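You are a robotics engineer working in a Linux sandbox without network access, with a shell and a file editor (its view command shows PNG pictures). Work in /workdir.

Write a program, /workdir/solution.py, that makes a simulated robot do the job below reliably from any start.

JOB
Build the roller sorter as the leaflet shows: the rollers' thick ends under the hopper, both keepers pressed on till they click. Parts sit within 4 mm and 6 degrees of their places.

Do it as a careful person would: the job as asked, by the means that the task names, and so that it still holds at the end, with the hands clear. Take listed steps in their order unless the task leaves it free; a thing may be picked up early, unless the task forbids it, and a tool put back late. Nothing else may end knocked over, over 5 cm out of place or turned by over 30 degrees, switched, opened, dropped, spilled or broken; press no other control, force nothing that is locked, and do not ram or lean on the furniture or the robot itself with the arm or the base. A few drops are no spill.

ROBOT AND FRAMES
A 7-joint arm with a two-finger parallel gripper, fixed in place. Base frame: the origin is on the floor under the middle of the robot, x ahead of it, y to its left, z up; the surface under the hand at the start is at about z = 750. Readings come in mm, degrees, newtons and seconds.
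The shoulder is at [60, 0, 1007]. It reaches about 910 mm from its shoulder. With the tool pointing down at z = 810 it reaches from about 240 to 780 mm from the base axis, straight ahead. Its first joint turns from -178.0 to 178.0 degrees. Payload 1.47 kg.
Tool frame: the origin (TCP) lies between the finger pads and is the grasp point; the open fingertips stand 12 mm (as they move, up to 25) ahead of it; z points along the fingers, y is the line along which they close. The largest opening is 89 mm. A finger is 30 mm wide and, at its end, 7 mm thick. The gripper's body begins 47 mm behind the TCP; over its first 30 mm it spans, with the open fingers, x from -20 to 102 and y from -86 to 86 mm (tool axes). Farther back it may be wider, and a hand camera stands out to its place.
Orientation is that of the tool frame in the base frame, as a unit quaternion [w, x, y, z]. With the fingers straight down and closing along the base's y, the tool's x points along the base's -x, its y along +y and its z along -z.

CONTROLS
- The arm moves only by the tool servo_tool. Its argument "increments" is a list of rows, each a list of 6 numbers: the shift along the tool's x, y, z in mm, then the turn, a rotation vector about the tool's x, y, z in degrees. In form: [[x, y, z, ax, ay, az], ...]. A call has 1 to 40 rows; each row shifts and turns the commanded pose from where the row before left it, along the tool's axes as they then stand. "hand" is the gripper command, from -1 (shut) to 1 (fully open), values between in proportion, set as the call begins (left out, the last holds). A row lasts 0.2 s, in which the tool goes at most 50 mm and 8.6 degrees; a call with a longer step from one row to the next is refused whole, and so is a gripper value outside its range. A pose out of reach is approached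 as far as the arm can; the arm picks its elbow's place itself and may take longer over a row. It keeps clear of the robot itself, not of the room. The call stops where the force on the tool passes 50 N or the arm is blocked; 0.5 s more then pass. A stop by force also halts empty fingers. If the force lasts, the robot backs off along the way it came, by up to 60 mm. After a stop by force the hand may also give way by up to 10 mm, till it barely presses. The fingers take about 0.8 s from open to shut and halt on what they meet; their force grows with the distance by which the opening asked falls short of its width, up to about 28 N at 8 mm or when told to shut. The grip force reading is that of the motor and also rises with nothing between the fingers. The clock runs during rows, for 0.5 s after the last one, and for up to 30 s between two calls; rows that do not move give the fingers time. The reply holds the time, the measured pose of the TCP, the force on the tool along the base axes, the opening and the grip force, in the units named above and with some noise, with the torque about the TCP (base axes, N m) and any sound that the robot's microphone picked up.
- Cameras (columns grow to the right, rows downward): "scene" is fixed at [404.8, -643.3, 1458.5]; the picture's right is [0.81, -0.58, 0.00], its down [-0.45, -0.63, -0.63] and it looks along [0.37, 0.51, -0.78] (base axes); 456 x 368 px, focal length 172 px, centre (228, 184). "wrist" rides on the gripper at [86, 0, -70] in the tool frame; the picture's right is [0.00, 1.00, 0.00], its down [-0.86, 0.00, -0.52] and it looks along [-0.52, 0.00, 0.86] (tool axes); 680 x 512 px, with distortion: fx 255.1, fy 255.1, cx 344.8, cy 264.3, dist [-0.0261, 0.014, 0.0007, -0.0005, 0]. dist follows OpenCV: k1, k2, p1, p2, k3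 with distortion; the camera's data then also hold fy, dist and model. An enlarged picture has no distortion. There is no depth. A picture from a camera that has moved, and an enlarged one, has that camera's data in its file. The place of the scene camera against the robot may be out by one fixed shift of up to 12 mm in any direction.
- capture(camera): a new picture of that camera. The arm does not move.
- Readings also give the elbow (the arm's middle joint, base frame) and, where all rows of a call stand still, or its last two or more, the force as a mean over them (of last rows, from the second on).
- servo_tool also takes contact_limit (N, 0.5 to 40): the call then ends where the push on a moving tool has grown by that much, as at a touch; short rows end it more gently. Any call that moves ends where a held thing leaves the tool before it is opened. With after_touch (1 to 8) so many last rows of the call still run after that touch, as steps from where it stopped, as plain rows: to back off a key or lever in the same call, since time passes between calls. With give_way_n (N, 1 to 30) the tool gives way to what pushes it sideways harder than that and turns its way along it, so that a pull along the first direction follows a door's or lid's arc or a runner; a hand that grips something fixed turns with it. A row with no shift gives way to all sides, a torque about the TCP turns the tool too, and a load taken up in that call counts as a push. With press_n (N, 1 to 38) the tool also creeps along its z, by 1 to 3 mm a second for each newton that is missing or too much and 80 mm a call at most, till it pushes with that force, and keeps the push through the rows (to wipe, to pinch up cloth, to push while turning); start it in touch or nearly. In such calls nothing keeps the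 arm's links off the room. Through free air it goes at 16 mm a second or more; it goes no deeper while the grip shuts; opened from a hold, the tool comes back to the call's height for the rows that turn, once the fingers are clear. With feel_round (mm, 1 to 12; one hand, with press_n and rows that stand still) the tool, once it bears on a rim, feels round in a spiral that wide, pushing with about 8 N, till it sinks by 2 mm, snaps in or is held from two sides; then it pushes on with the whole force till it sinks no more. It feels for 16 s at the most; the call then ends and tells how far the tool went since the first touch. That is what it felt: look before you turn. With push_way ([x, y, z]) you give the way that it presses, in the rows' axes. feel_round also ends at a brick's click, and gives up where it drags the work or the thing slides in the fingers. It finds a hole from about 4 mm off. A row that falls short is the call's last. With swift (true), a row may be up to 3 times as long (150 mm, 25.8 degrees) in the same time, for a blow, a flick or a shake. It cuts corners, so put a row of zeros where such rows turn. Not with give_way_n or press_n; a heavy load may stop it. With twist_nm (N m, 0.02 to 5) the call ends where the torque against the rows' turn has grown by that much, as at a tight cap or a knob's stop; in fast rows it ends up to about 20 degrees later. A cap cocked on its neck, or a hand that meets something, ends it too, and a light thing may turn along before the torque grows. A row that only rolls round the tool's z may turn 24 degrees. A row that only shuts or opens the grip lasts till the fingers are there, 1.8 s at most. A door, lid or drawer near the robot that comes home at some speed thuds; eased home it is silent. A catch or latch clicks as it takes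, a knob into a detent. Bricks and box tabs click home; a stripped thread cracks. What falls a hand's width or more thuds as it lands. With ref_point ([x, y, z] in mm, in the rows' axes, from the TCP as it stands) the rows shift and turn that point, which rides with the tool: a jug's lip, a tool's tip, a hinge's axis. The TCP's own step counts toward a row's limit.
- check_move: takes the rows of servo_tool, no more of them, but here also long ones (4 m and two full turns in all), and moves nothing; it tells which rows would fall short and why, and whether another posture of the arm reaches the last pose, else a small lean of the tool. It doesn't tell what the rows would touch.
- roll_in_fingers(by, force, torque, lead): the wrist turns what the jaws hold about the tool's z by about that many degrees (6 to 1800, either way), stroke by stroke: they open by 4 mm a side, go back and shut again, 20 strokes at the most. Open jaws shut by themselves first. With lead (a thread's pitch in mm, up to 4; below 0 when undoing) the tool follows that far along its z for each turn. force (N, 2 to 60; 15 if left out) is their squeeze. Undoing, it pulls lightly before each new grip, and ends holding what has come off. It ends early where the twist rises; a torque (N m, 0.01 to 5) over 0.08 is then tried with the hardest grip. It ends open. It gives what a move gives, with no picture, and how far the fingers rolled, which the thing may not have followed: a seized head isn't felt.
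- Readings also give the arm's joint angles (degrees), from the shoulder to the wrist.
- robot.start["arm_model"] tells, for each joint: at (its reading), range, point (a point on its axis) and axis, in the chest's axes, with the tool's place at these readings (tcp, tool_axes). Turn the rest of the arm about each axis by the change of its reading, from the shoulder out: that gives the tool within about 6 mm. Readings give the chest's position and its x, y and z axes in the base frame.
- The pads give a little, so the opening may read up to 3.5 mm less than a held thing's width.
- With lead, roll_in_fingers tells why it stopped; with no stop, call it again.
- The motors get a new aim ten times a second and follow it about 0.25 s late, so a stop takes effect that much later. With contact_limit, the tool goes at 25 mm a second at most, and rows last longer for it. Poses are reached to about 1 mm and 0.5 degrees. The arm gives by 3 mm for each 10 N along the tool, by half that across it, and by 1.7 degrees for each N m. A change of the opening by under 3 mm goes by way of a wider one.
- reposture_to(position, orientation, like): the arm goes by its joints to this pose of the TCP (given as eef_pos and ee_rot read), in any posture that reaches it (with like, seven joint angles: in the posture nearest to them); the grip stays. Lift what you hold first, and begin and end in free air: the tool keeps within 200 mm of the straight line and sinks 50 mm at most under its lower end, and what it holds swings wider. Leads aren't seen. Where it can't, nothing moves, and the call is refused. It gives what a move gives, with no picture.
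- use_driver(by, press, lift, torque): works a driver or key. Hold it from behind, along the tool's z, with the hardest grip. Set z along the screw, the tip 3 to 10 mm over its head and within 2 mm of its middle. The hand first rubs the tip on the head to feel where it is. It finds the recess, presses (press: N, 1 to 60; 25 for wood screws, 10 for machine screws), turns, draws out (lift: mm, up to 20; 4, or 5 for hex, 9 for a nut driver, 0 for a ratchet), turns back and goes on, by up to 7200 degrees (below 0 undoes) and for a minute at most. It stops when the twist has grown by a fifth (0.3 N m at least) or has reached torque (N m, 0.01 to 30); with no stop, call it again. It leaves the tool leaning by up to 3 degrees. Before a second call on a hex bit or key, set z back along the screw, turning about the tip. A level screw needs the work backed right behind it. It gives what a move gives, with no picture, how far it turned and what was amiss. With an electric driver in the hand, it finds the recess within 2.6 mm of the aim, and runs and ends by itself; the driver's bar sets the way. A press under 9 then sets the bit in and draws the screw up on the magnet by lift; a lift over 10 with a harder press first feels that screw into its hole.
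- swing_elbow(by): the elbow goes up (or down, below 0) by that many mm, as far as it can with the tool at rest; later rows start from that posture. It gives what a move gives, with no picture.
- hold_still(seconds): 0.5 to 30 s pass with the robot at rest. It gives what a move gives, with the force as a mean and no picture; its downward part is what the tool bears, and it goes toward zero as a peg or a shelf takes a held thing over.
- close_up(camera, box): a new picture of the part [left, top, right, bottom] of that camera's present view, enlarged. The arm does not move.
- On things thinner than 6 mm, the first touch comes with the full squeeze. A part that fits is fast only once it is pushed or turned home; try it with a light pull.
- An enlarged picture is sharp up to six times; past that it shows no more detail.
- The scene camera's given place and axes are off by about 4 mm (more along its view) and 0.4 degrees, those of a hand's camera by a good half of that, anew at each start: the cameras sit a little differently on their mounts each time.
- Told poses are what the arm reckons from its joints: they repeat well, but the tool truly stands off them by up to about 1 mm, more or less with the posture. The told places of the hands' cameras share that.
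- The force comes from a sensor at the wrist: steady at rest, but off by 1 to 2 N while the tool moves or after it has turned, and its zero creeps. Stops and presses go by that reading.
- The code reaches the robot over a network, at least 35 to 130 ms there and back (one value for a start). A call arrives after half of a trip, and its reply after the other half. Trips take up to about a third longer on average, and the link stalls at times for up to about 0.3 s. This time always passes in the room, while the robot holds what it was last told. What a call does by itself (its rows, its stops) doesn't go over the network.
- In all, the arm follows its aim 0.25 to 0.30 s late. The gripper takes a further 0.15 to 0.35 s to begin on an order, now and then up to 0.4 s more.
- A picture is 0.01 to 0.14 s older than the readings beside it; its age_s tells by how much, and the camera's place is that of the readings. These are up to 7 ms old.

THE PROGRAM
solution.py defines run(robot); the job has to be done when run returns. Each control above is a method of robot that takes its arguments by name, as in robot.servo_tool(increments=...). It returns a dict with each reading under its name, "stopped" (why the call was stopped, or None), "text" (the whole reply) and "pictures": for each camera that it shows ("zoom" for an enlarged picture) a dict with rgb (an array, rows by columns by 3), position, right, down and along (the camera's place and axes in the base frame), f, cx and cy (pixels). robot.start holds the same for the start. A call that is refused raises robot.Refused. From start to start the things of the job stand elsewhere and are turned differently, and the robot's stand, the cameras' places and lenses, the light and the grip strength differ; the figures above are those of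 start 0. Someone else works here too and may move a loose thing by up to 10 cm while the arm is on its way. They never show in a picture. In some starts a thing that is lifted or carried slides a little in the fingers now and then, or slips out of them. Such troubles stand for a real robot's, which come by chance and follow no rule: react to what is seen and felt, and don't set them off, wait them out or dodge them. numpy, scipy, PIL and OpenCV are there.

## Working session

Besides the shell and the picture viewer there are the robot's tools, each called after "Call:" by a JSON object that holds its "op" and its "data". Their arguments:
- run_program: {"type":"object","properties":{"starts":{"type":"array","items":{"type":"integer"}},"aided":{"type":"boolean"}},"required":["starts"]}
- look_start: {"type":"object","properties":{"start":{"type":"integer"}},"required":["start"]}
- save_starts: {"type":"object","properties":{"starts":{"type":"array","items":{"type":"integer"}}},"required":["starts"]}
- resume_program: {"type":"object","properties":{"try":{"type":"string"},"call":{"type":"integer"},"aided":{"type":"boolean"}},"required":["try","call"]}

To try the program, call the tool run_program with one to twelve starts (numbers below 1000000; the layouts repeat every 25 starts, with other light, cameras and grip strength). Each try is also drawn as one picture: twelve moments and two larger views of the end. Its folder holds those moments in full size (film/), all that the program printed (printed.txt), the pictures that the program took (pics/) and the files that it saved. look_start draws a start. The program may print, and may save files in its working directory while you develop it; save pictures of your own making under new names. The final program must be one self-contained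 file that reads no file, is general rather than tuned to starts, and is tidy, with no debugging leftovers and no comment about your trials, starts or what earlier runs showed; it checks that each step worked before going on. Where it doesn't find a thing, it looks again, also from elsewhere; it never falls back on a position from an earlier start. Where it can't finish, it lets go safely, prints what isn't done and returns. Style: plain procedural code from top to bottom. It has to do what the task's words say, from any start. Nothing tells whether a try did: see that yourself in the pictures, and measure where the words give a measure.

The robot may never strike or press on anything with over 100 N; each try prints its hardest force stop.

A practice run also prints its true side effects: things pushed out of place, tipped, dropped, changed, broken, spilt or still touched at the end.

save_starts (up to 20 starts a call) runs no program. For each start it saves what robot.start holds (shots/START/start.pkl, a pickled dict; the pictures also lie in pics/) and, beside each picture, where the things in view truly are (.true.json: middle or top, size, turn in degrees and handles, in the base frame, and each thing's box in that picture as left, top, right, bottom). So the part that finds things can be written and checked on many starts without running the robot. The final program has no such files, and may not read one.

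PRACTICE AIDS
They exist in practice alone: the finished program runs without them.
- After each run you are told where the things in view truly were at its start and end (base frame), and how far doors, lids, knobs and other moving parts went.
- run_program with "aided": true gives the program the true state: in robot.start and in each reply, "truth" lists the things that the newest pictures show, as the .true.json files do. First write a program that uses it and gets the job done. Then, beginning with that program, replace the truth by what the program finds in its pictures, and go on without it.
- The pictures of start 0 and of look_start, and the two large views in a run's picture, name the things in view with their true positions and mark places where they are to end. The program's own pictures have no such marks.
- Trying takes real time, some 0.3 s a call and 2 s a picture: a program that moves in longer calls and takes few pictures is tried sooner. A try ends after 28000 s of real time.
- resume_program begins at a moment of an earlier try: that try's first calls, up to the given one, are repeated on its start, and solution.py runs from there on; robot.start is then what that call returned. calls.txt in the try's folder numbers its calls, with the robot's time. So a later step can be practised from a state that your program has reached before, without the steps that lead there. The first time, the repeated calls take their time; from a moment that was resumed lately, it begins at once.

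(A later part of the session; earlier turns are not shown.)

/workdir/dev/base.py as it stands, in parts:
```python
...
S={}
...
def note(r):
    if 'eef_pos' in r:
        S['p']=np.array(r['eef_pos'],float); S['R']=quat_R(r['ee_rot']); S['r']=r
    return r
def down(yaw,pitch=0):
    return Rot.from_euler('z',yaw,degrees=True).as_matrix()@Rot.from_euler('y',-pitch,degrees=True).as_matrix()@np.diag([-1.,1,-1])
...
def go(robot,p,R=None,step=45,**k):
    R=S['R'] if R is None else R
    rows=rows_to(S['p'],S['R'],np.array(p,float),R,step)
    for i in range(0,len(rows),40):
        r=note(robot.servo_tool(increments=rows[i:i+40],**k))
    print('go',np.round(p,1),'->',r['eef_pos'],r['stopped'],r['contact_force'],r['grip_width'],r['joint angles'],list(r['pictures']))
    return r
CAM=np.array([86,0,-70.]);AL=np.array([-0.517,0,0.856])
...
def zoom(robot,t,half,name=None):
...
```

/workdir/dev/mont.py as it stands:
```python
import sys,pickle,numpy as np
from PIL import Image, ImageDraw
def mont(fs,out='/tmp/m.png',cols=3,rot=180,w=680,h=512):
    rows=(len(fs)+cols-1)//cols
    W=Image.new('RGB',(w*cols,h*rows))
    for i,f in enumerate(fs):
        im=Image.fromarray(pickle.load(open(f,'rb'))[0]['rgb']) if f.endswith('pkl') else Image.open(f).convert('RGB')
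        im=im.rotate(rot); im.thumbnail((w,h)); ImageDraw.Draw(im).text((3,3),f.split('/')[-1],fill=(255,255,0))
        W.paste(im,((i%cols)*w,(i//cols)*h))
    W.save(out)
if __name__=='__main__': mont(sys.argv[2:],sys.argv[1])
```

View /tmp/m.png

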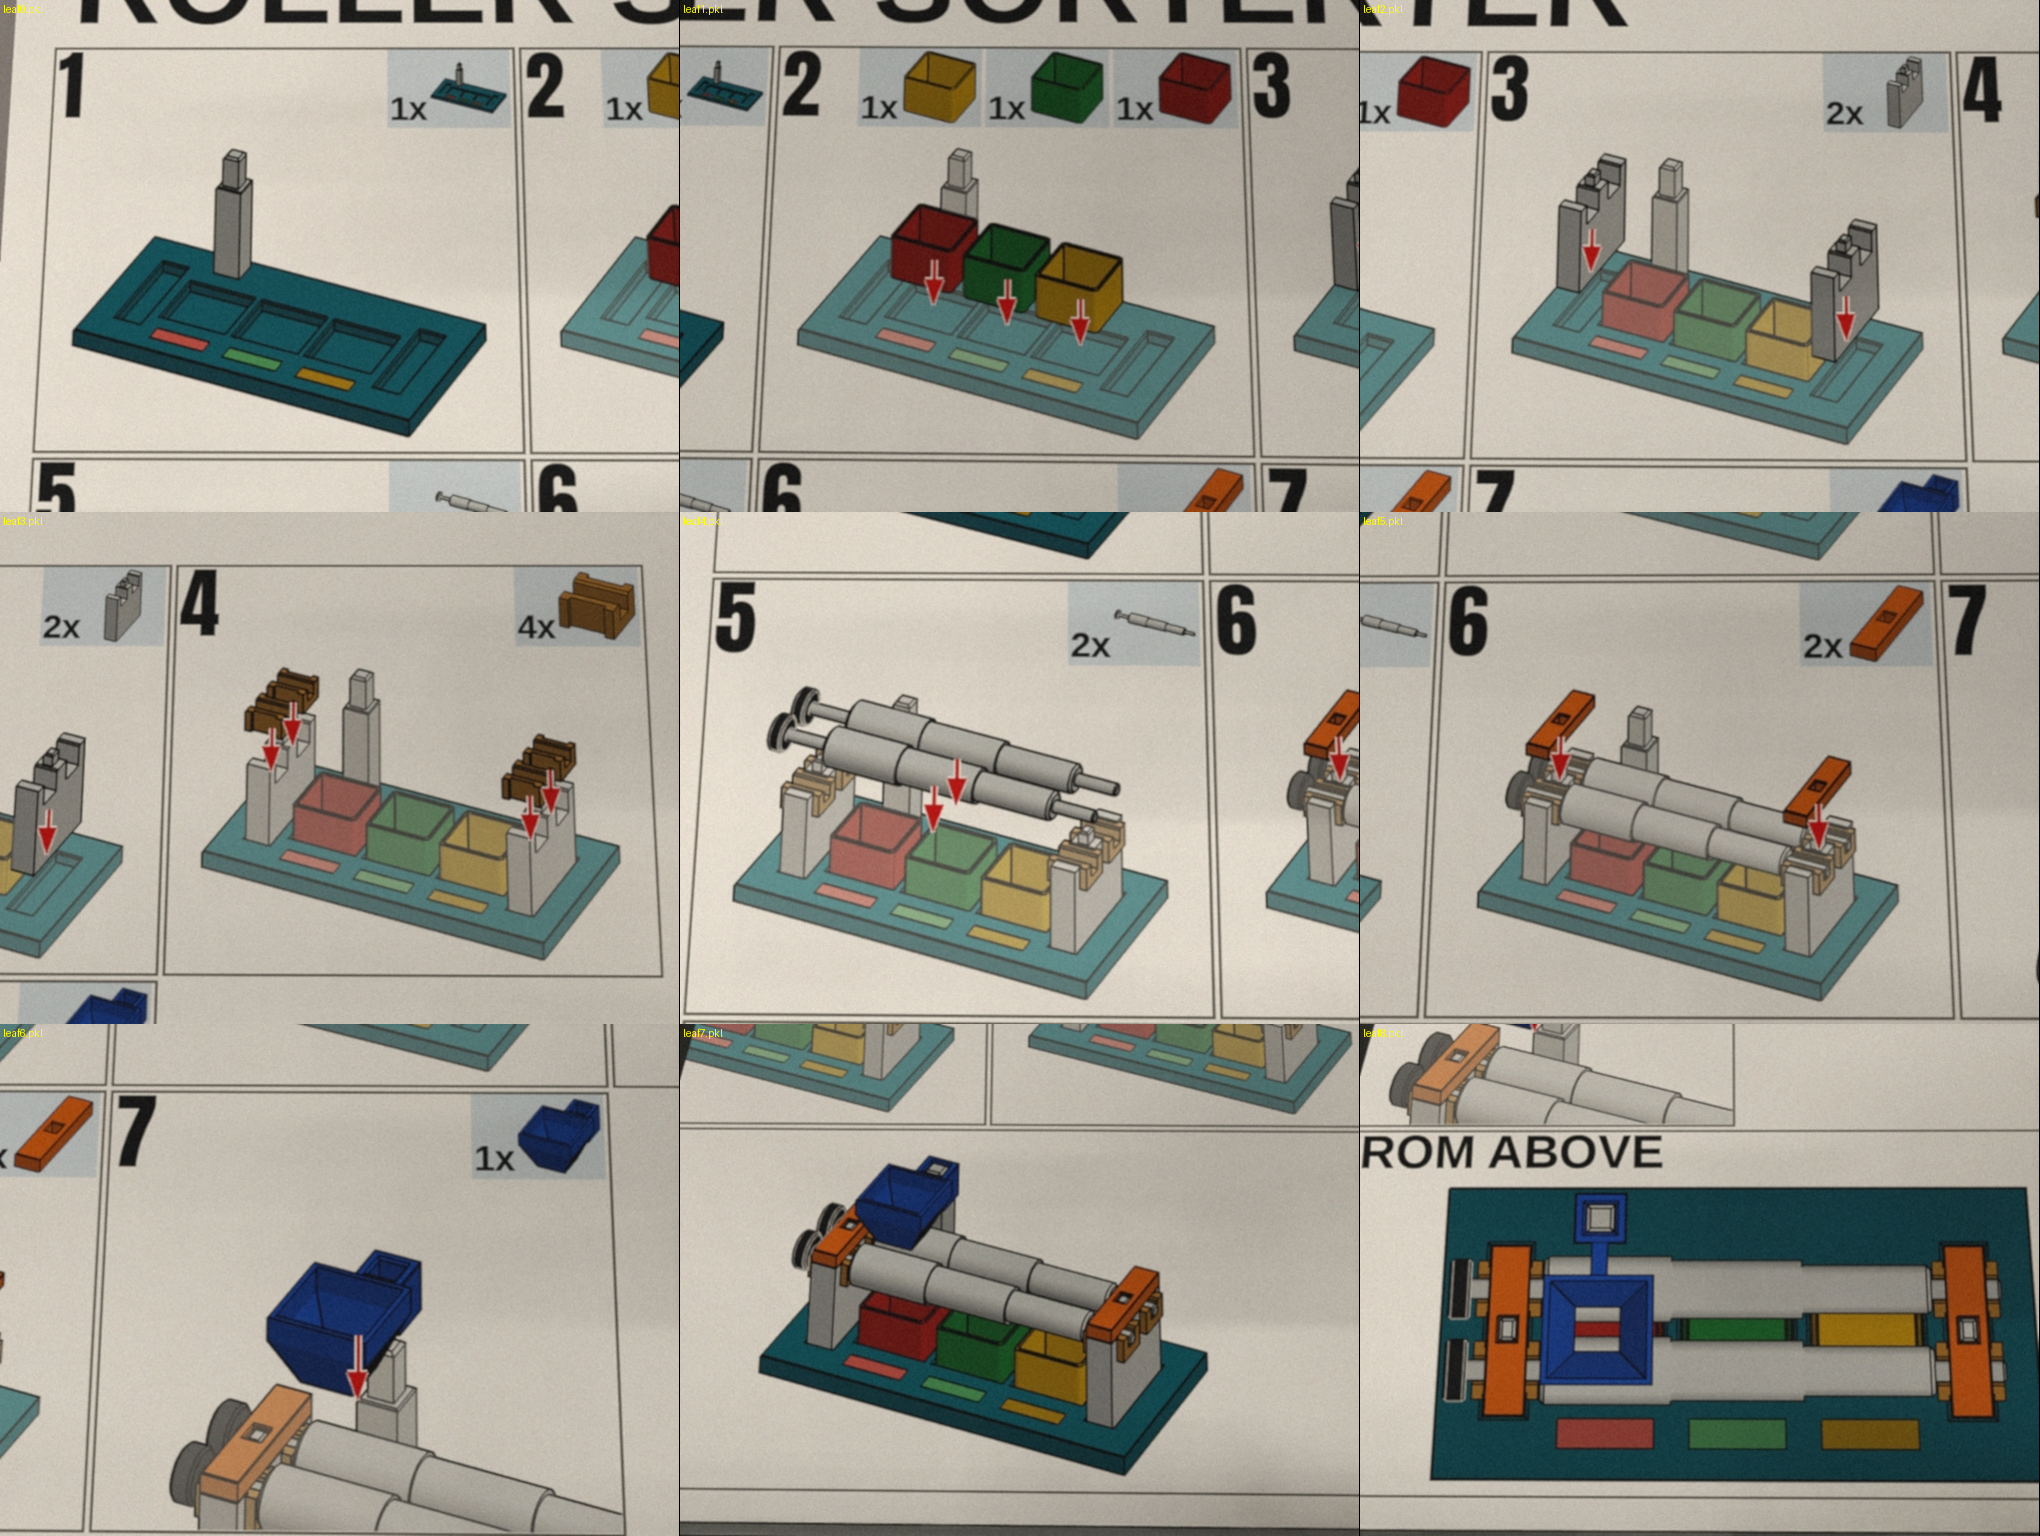

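View /tmp/m2.png

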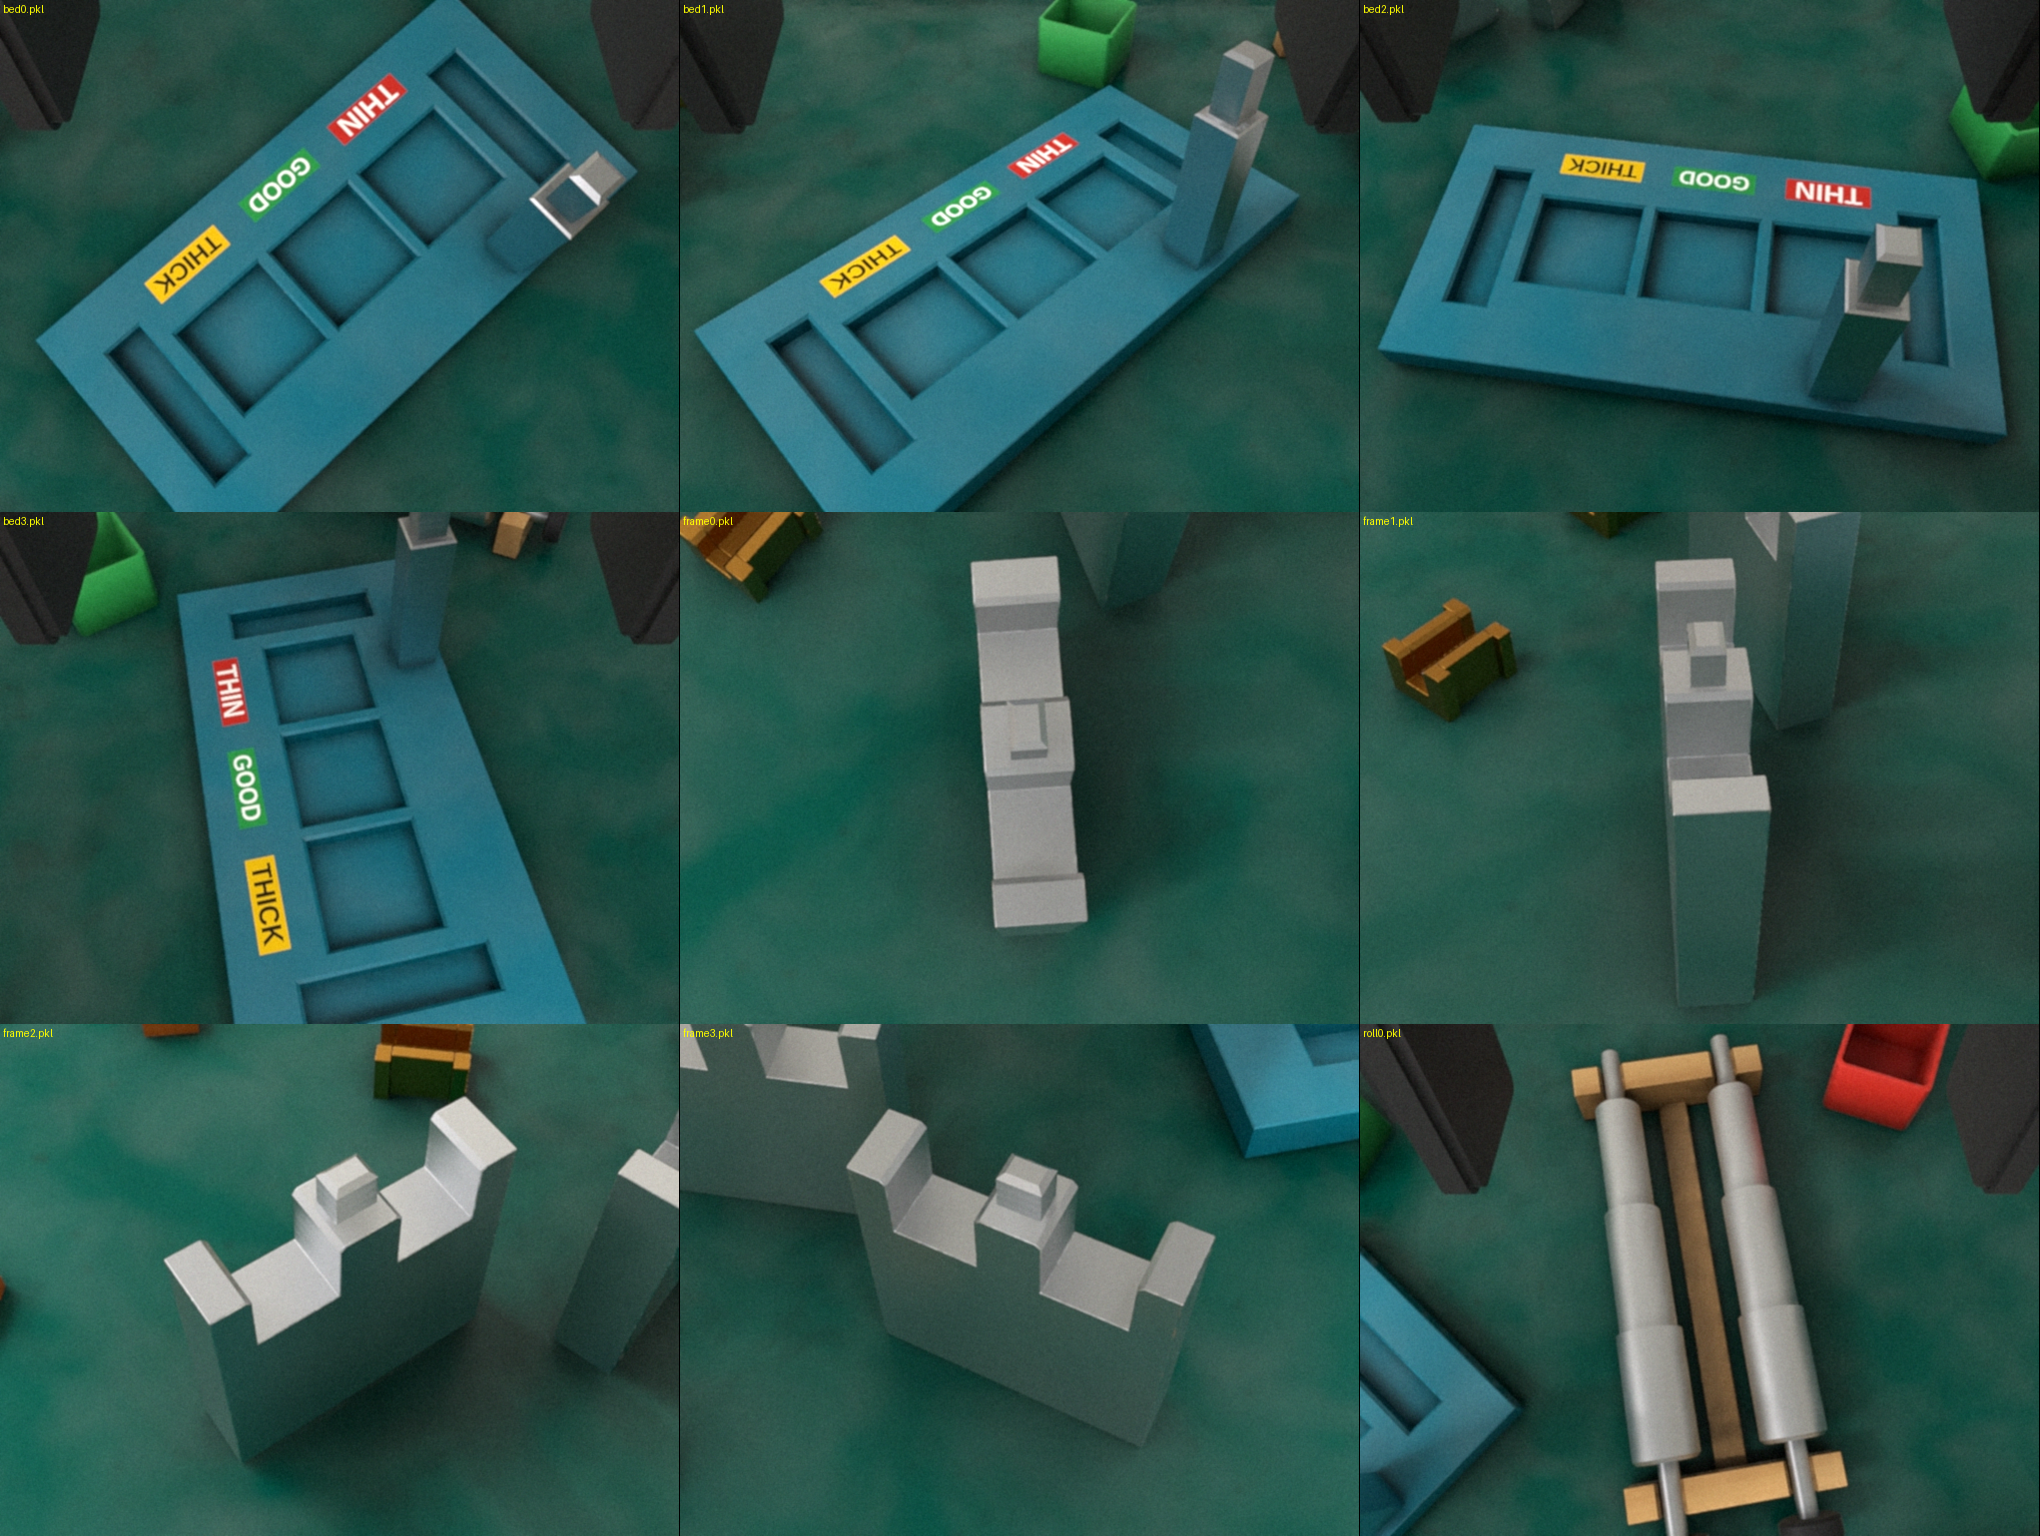

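View /tmp/m3.png

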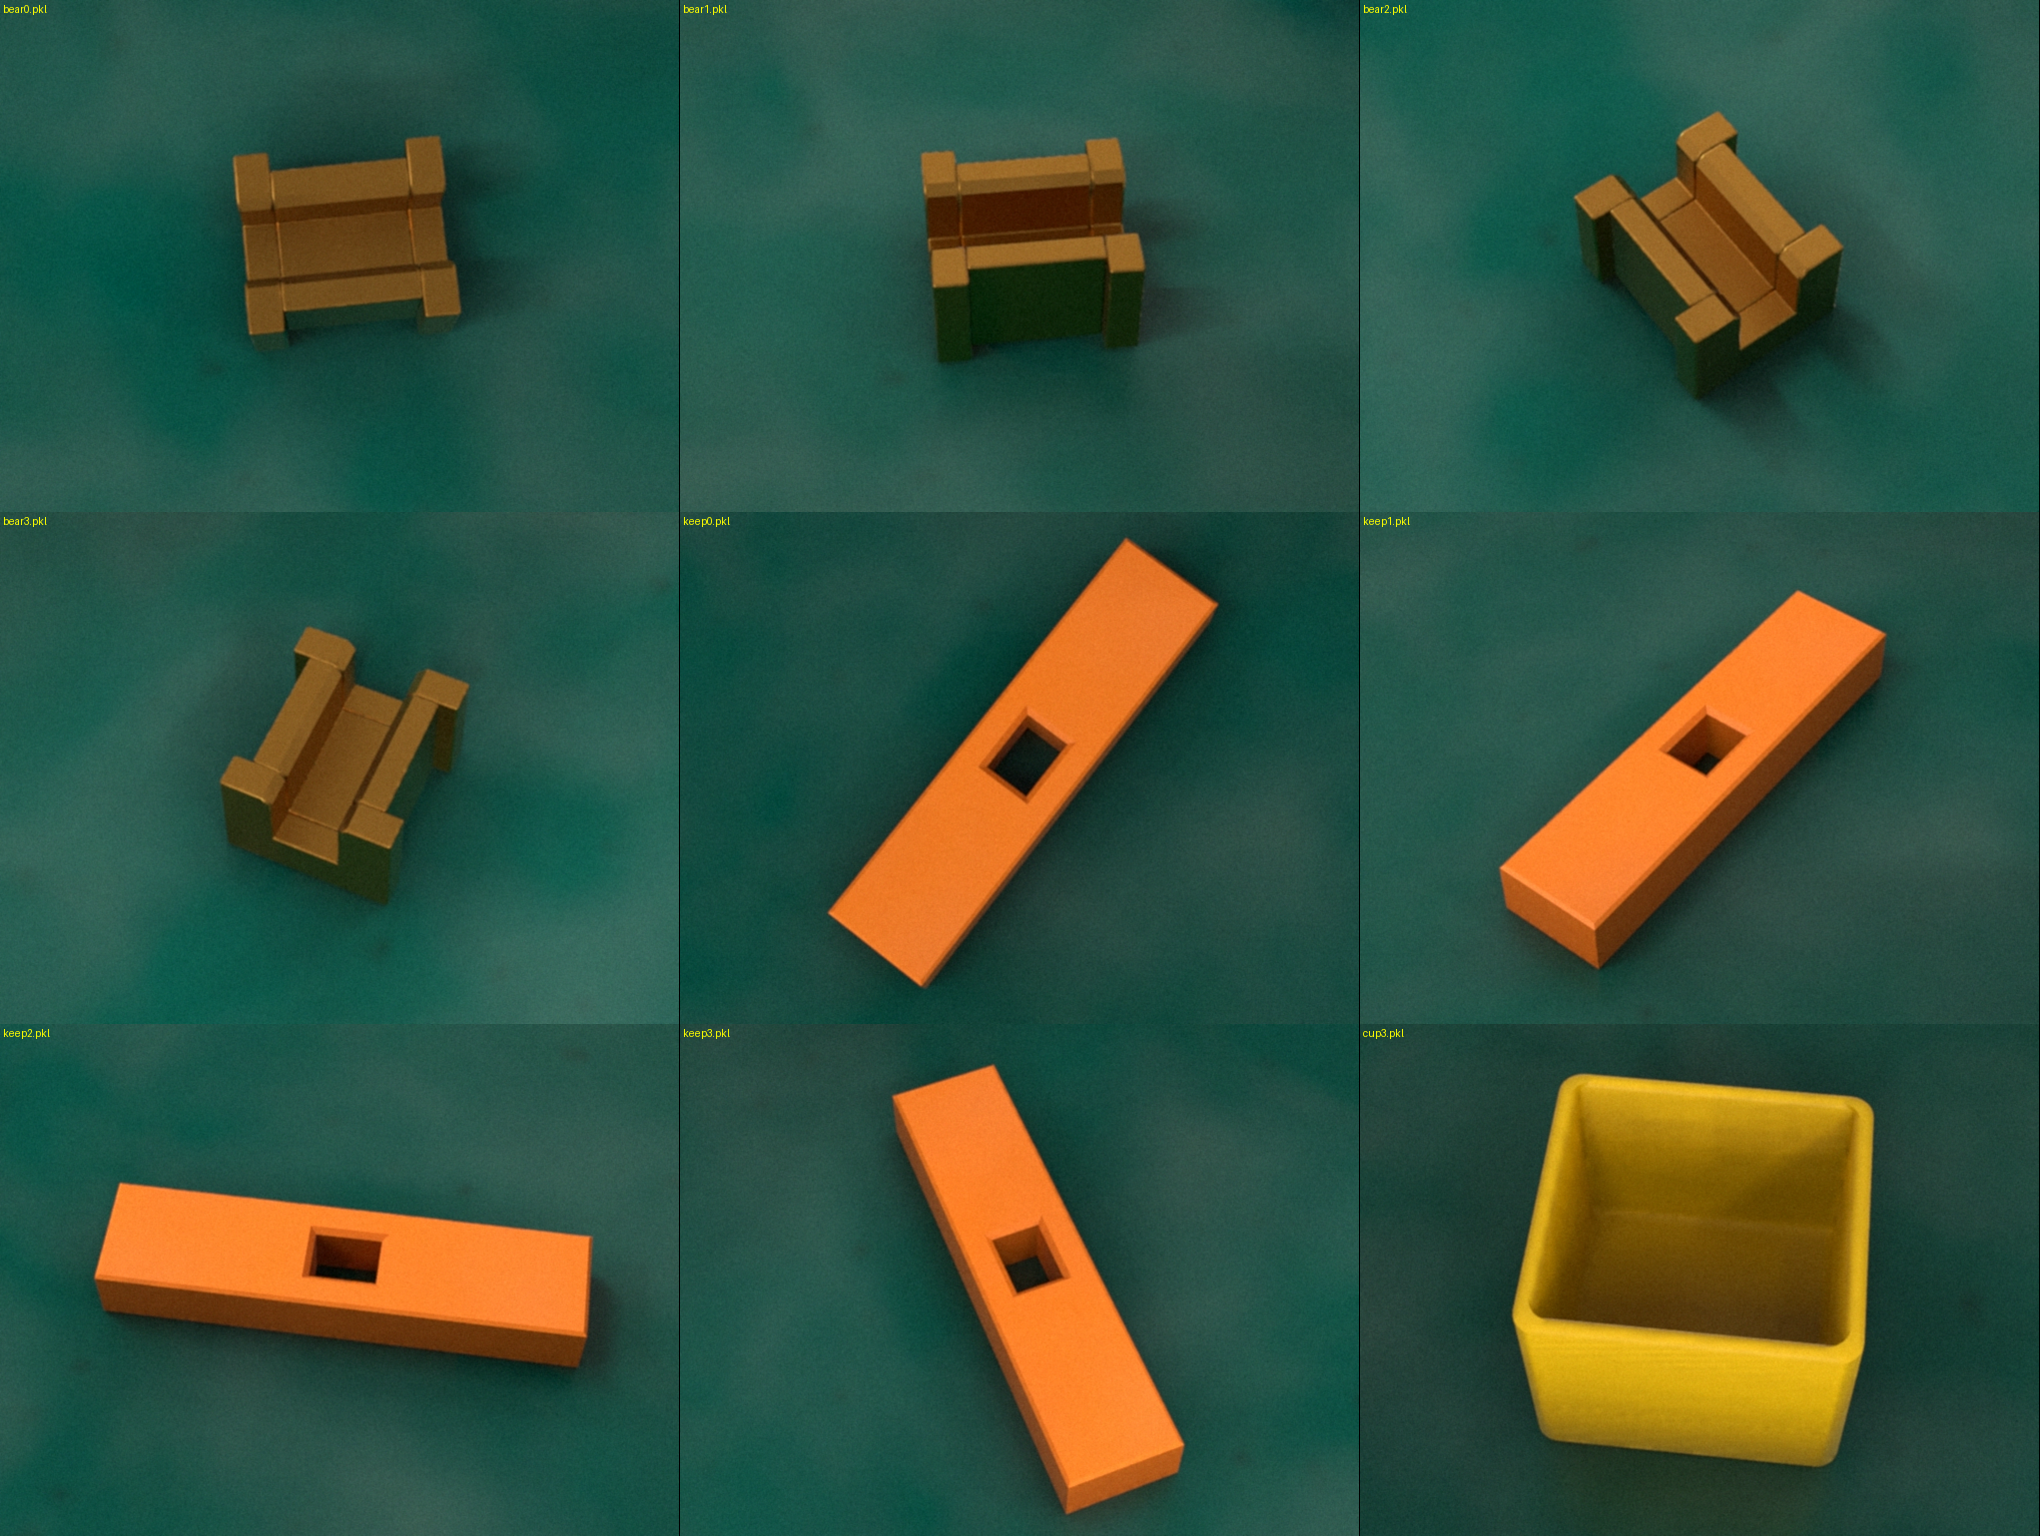

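```bash
cd /workdir; python3 -c "
import json,numpy as np,pickle
for s in range(13):
    T={}
    for c in ['scene','wrist']:
        for t in json.load(open(f'shots/{s}/pics/000_{c}.true.json'))['things']:
            T[(t['name'],tuple(t['centre']))]=t
    d=pickle.load(open(f'shots/{s}/start.pkl','rb'))
    print('---',s,d['eef_pos'],d['joint angles'],d['chest position'],d['arm_model']['point'][0])
    print('; '.join('%s %d,%d r%d y%d'%(t['name'].split()[-1],*t['centre'][:2],np.hypot(t['centre'][0]-60,t['centre'][1]),t['yaw']) for k,t in sorted(T.items())), set(t['foot_top_z'][0] for t in T.values()))
"; python3 dev/mont.py /tmp/m2.png shots/{7,8,9,10,11,12}/pics/000_wrist.png
python3 - <<'EOF'
import pickle,cv2,numpy as np
p=pickle.load(open('/workdir/runs/003_start0/leaf8.pkl','rb'))[0]
im=p['rgb'][::-1,::-1]
cv2.imwrite('/tmp/m.png',cv2.resize(im,None,fx=3,fy=3,interpolation=cv2.INTER_CUBIC)[:,:,::-1])
EOF
```

```text
--- 0 [390.6, -29.8, 1097.5] [68.7, -49.8, -44.4, 119.3, -32.7, 99.2, -149.5] [-0.0, 0.0, 1006.8] [60.0, 0.0, 0.0]
hopper 829,271 r815 y-51; bearing 343,179 r334 y96; bearing 563,335 r604 y-38; bearing 661,217 r638 y-97; bearing 666,285 r669 y-47; frame 480,249 r488 y-86; frame 582,230 r570 y-69; cup 702,-56 r644 y63; keeper 363,343 r457 y-128; keeper 510,436 r626 y156; cup 719,-376 r758 y-24; bed 499,-9 r439 y132; roller 599,-232 r586 y94; roller 604,-293 r617 y94; cup 419,-383 r524 y-156 {754.0, 750.0}
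--- 1 [488.5, -185.0, 1096.0] [-24.5, -2.1, 1.1, 98.1, 0.0, 84.0, 156.5] [0.2, -0.0, 1007.0] [60.0, 0.0, 0.0]
hopper 786,98 r732 y-15; bearing 556,382 r626 y171; bearing 592,319 r620 y-49; bearing 705,110 r654 y160; bearing 765,327 r777 y150; frame 612,241 r602 y-63; frame 647,172 r611 y-86; cup 441,-340 r510 y-54; keeper 588,94 r536 y159; keeper 768,-15 r708 y155; cup 643,-502 r769 y-14; rest 721,-275 r715 y-16; bed 553,-79 r499 y180; roller 707,-304 r714 y74; roller 723,-244 r706 y74; cup 744,-137 r697 y97 {754.0, 750.0}
--- 2 [355.6, -220.3, 1091.1] [-36.5, -21.1, -0.1, 117.6, -0.1, 83.5, 143.4] [0.0, -0.1, 1007.1] [60.0, 0.0, 0.0]
hopper 738,148 r693 y-39; bearing 427,355 r510 y112; bearing 560,321 r594 y-38; bearing 706,294 r709 y138; bearing 851,308 r848 y162; frame 507,217 r496 y-112; frame 593,128 r548 y-69; cup 478,-429 r598 y-80; keeper 423,93 r374 y-134; keeper 744,-79 r688 y137; cup 732,-448 r807 y153; rest 560,-307 r586 y-11; bed 506,-90 r454 y23; roller 548,-337 r593 y79; roller 560,-276 r571 y79; cup 627,-469 r735 y35 {754.0, 750.0}
--- 3 [353.3, 164.9, 1051.7] [60.8, -31.2, -24.3, 128.9, -12.5, 80.3, -138.2] [-0.0, -0.0, 1007.0] [60.0, 0.0, 0.0]
hopper 741,148 r696 y-69; bearing 385,261 r416 y54; bearing 463,418 r580 y-163; bearing 678,256 r668 y-111; bearing 777,387 r814 y178; frame 402,152 r374 y-70; frame 534,232 r527 y-88; cup 378,-388 r501 y8; keeper 422,338 r495 y-112; keeper 755,273 r746 y121; cup 726,-421 r787 y-115; bed 563,2 r503 y-86; roller 591,-210 r571 y100; roller 601,-271 r605 y100; cup 620,-368 r670 y108 {754.0, 750.0}
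--- 4 [363.8, -286.1, 1098.8] [-33.2, -11.8, -8.9, 107.6, -1.8, 84.0, 138.3] [-0.0, -0.0, 1007.0] [60.0, 0.0, 0.0]
hopper 705,332 r725 y-161; bearing 438,200 r427 y29; bearing 514,362 r580 y-83; bearing 542,71 r487 y-171; bearing 748,179 r710 y-118; frame 576,148 r536 y-99; frame 607,227 r592 y-109; cup 446,-295 r485 y166; keeper 363,259 r398 y151; keeper 397,56 r341 y130; cup 719,-389 r765 y-128; bed 608,-54 r550 y-2; roller 680,-201 r651 y92; roller 683,-263 r676 y92; cup 453,-474 r615 y5 {754.0, 750.0}
--- 5 [391.1, 116.5, 1062.2] [76.4, -36.9, -41.7, 124.2, -23.6, 85.5, -137.1] [0.1, 0.1, 1007.2] [60.0, 0.0, 0.0]
hopper 637,381 r691 y132; bearing 403,350 r490 y33; bearing 422,257 r443 y60; bearing 707,80 r651 y-70; bearing 795,351 r814 y-16; frame 550,240 r545 y-107; frame 657,268 r654 y-63; cup 664,-397 r722 y14; keeper 694,-78 r638 y29; keeper 739,193 r705 y169; cup 783,-305 r784 y78; bed 463,25 r403 y66; roller 533,-206 r515 y99; roller 543,-267 r551 y99; cup 488,-370 r565 y-11 {754.0, 750.0}
--- 6 [385.0, -69.2, 1063.3] [-33.0, -30.2, 16.1, 128.0, 8.0, 81.1, 159.6] [-0.0, 0.1, 1007.1] [60.0, 0.0, 0.0]
hopper 681,302 r690 y-42; bearing 352,240 r377 y-5; bearing 459,424 r582 y-32; bearing 667,457 r759 y-180; bearing 787,142 r740 y-174; frame 499,237 r498 y-84; frame 511,318 r551 y-100; cup 386,-402 r517 y156; keeper 400,223 r406 y1; keeper 786,434 r845 y-176; cup 585,-436 r682 y160; bed 611,29 r551 y83; roller 657,-248 r646 y120; roller 688,-301 r696 y120; cup 456,-145 r421 y-161 {754.0, 750.0}
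--- 7 [430.3, 216.4, 1092.8] [43.7, -9.8, -12.0, 106.6, -2.0, 83.0, -148.0] [0.0, -0.1, 1007.0] [60.0, 0.0, 0.0]
hopper 379,369 r487 y118; bearing 453,257 r469 y179; bearing 567,411 r652 y73; bearing 664,487 r775 y126; bearing 690,175 r653 y170; frame 566,287 r581 y-56; frame 688,303 r697 y-100; cup 433,-330 r498 y90; keeper 820,160 r776 y-146; keeper 842,329 r848 y-30; cup 768,-383 r804 y-3; bed 489,88 r437 y-153; roller 660,-133 r614 y110; roller 681,-191 r649 y110; cup 579,-386 r646 y-159 {754.0, 750.0}
--- 8 [377.8, 103.8, 1080.8] [68.7, -37.1, -35.6, 123.6, -20.6, 88.1, -140.4] [-0.1, -0.1, 1007.0] [60.0, 0.0, 0.0]
hopper 720,418 r781 y109; bearing 483,347 r547 y-162; bearing 491,218 r482 y147; bearing 584,91 r531 y-167; bearing 714,285 r713 y47; frame 612,218 r593 y-80; frame 619,152 r579 y-104; cup 399,-298 r451 y58; keeper 742,96 r688 y5; keeper 817,280 r807 y-74; cup 742,-429 r805 y85; bed 525,-89 r473 y-14; roller 672,-244 r658 y96; roller 679,-306 r690 y96; cup 509,-471 r650 y2 {754.0, 750.0}
--- 9 [382.4, 86.6, 1073.9] [67.6, -38.5, -37.0, 124.9, -22.0, 87.5, -141.9] [-0.1, -0.2, 1006.9] [60.0, 0.0, 0.0]
hopper 737,320 r748 y-49; bearing 469,270 r490 y-161; bearing 509,213 r496 y31; bearing 643,339 r674 y25; bearing 703,186 r669 y136; frame 504,32 r445 y-97; frame 580,120 r533 y-94; cup 601,-534 r760 y93; keeper 549,323 r586 y5; keeper 663,62 r606 y-106; cup 715,-502 r825 y38; bed 598,-77 r543 y-1; roller 558,-335 r600 y100; roller 569,-396 r644 y100; cup 429,-550 r662 y-79 {754.0, 750.0}
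--- 10 [421.1, 41.2, 1074.3] [81.1, -44.7, -50.1, 119.0, -32.8, 92.9, -141.1] [-0.0, -0.0, 1007.0] [60.0, 0.0, 0.0]
hopper 747,189 r712 y-176; bearing 421,322 r483 y-15; bearing 590,-3 r530 y10; bearing 650,141 r606 y120; bearing 790,349 r809 y49; frame 469,215 r462 y-66; frame 647,316 r666 y-125; cup 628,-92 r575 y-10; keeper 542,346 r593 y-67; keeper 718,77 r662 y91; cup 821,-324 r827 y34; bed 395,10 r335 y-85; roller 555,-309 r583 y84; roller 562,-247 r559 y84; cup 654,-430 r733 y-106 {754.0, 750.0}
--- 11 [439.1, -4.2, 1087.6] [78.0, -43.1, -52.8, 114.1, -33.1, 94.5, -148.8] [0.1, 0.0, 1007.0] [60.0, 0.0, 0.0]
hopper 752,349 r775 y59; bearing 329,288 r394 y-137; bearing 364,474 r563 y-81; bearing 484,68 r429 y-30; bearing 555,504 r706 y-48; frame 526,268 r537 y-95; frame 542,382 r615 y-84; cup 296,-155 r282 y-55; keeper 502,201 r485 y117; keeper 679,459 r770 y-180; cup 407,-361 r500 y-7; rest 644,-192 r614 y9; bed 709,108 r657 y-108; roller 633,-163 r595 y99; roller 643,-224 r624 y99; cup 556,-358 r611 y28 {754.0, 750.0}
--- 12 [378.5, 100.5, 1075.1] [68.6, -37.6, -36.1, 124.6, -21.0, 87.5, -140.5] [-0.0, -0.0, 1006.9] [60.0, 0.0, 0.0]
hopper 746,337 r764 y-29; bearing 419,338 r493 y118; bearing 536,191 r512 y71; bearing 577,455 r688 y2; bearing 622,126 r575 y124; frame 502,328 r550 y-97; frame 534,272 r546 y-110; cup 455,-148 r421 y87; keeper 627,331 r656 y151; keeper 734,171 r695 y85; cup 487,-363 r560 y119; bed 563,4 r503 y1; roller 663,-200 r635 y80; roller 674,-139 r629 y80; cup 643,-350 r679 y-16 {754.0, 750.0}
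```

View /tmp/m2.png

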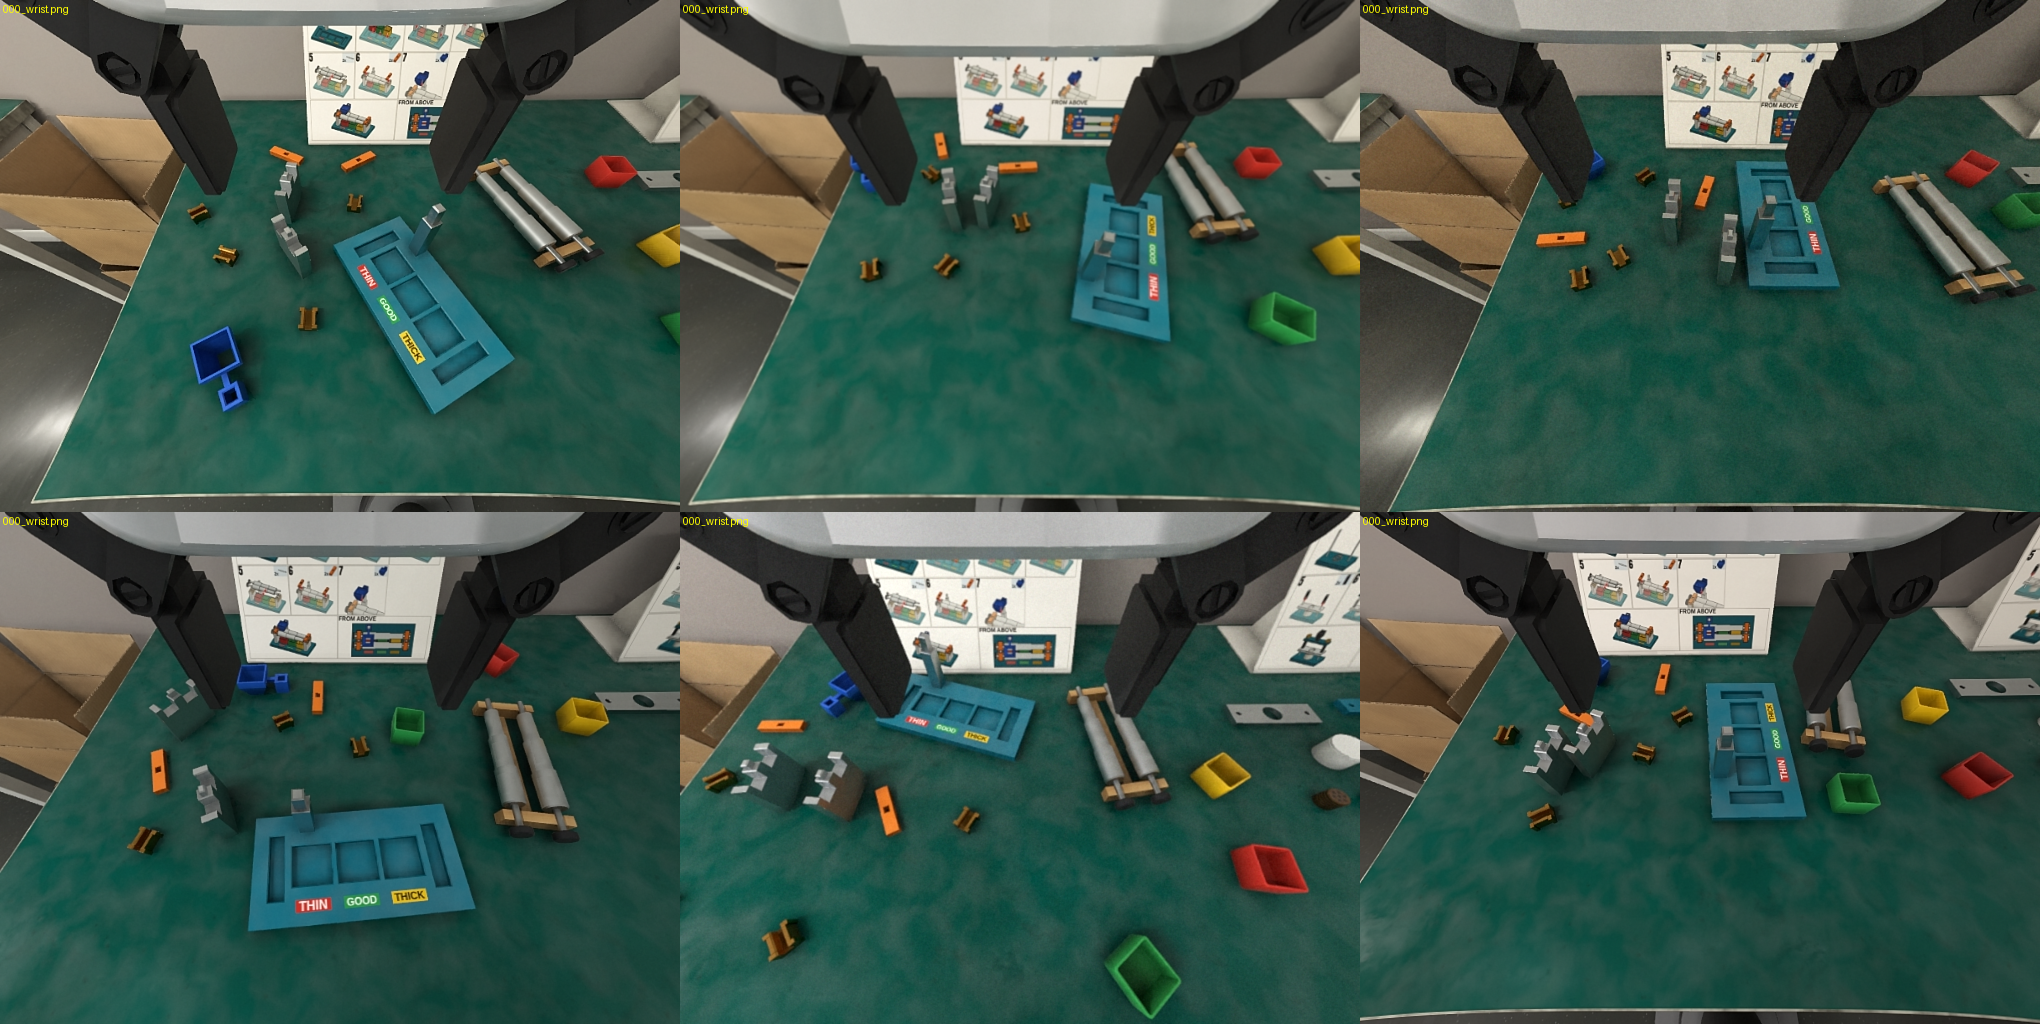

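```bash
cd /workdir; cat >> dev/base.py <<'EOF'
ARM={}
def arm_init(start):
    m=start['arm_model']; C=np.array(start['chest axes'],float).T; c=np.array(start['chest position'],float)
    ARM['at']=np.radians(m['at']); ARM['lim']=np.radians(m['range'])
    ax=np.array(m['axis'])@C.T; ARM['axis']=ax/np.linalg.norm(ax,axis=1)[:,None]; ARM['pt']=np.array(m['point'])@C.T+c
    u,_,vt=np.linalg.svd(C@np.array(m['tool_axes']).T); ARM['R']=u@vt; ARM['p']=C@np.array(m['tcp'])+c
def fk(q):
    R=np.eye(3);t=np.zeros(3);pts=[];axs=[]
    for a,p,d in zip(ARM['axis'],ARM['pt'],q-ARM['at']):
        pts.append(R@p+t);axs.append(R@a)
        Q=cv2.Rodrigues(a*d)[0]; t=t+R@(p-Q@p); R=R@Q
    return R@ARM['p']+t,R@ARM['R'],np.array(pts),np.array(axs)
def ik(p,R,q3=0.):
    q=np.array([np.arctan2(p[1],p[0]-60)-q3*0.5,0.3,q3,1.6,0,1.3,0])
    x=R[:,0]; q[6]=(q[0]+q3-np.arctan2(x[1],x[0])+np.pi)%(2*np.pi)-np.pi
    for i in range(60):
        pp,RR,pts,axs=fk(q)
        e=np.r_[p-pp,300*Rot.from_matrix(R@RR.T).as_rotvec()]
        if np.linalg.norm(e)<0.05: q[6]=(q[6]+np.pi)%(2*np.pi)-np.pi; return q
        J=np.r_[np.cross(axs,pp-pts).T,300*axs.T]; J[:,2]=0
        d=J.T@np.linalg.solve(J@J.T+100*np.eye(6),e); q=q+d*min(1,0.4/np.abs(d).max())
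def rep(robot,p,R):
    p=np.array(p,float)
    for q3 in [0,.3,-.3,.6,-.6,.9,-.9]:
        q=ik(p,R,q3)
        if q is not None and np.all(q>ARM['lim'][:,0]+.15) and np.all(q<ARM['lim'][:,1]-.15): break
    else: print('no ik',p); return
    x,y,z,w=Rot.from_matrix(R).as_quat(); t0=S['r']['time']
    try: r=note(robot.reposture_to(position=[float(v) for v in p],orientation=[w,x,y,z],like=[float(v) for v in np.degrees(q)]))
    except robot.Refused as e: print('refused',e); return
    print('rep',np.round(p,1),'->',r['eef_pos'],r['stopped'],np.round(np.degrees(q),1),r['joint angles'],'dt',round(r['time']-t0,1),'rot',np.round(np.degrees(Rot.from_matrix(S['R']@R.T).as_rotvec()),2), np.round(fk(np.radians(r['joint angles']))[0]-S['p'],1))
    return r
def szoom(robot,t,half,name):
    p=robot.start['pictures']['scene']; d=np.array(t,float)-p['position']; z=d@p['along']
    u=p['cx']+p['f']*(d@p['right'])/z; v=p['cy']+p['f']*(d@p['down'])/z; h=p['f']*half/z
    r=robot.close_up(camera='scene',box=[int(u-h*1.24),int(v-h),int(u+h*1.24),int(v+h)])
    pickle.dump((r['pictures']['zoom'],S['p'],S['R'],S['r']['grip_width']),open(name+'.pkl','wb'))
def cap(robot,name):
    r=robot.capture(camera='wrist')
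    pickle.dump((r['pictures']['wrist'],S['p'],S['R'],S['r']['grip_width']),open(name+'.pkl','wb'))
EOF
cat dev/base.py > solution.py; cat >> solution.py <<'EOF'
def run(robot):
    note(robot.start); arm_init(robot.start)
    for nm,t,h,d,views in [('hop',[379,369,772],55,220,[(0,-25),(90,-25),(180,-25),(270,-25),(28,10),(118,10),(208,10),(298,10)]),
                      ('bed',[489,88,765],130,330,[(30,-15),(120,-15),(210,-15),(300,-15),(60,0),(240,0)]),
                      ('rollA',[670-95*0.94,-162-95*0.342,773],65,220,[(20,-25),(110,-25),(290,-25),(110,5),(20,5)]),
                      ('rollB',[670+80*0.94,-162+80*0.342,773],65,240,[(20,-10),(110,-10),(290,-10),(110,5)])]:
        for j,(yaw,pitch) in enumerate(views):
            R=down(yaw,pitch)
            p=np.array(t,float)-R@(CAM+AL*d)
            go(robot,[S['p'][0],S['p'][1],max(S['p'][2],980)])
            if rep(robot,[p[0],p[1],max(p[2],980)],R) is None: continue
            go(robot,[p[0],p[1],max(p[2],850 if nm!='bed' else 930)],R)
            zoom(robot,t,h,nm+str(j))
    go(robot,[S['p'][0],S['p'][1],1000])
    sc=robot.start['pictures']['scene']['position']; print(sc)
    P=np.array([450,-380,1120.])
    for j,(yaw,h) in enumerate([(90,1),(90,0),(90,-1),(180,-1),(180,1),(270,1)]):
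        rep(robot,P,down(yaw,0)); r=note(robot.servo_tool(increments=[[0]*6]*5,hand=h)); print(r['text'])
        szoom(robot,P+[0,0,70],150,'grip%d'%j)
    rep(robot,[450,-100,950],down(180,0))
    for j,h in enumerate([1,0.6,0.2,-0.2,-0.5,-1]):
        r=note(robot.servo_tool(increments=[[0]*6],hand=h)); print(h,r['grip_width'],r['grasp_force'],r['time'])
        cap(robot,'fing%d'%j)
    rng=np.random.default_rng(0)
    for i in range(25):
        d=rng.normal(size=3)*[0.3,1,3,10,0][i%5]; p0=S['p'];R0=S['R']
        r=note(robot.servo_tool(increments=[[*map(float,R0.T@d),0,0,0]]))
        print(np.round(d,2),np.round(S['p']-p0,2),np.round(np.degrees(Rot.from_matrix(S['R']@R0.T).as_rotvec()),2),r['contact_force'])
    print(robot.check_move(increments=[[500,0,0,0,0,0]]))
EOF
```

```text
(no output)
```

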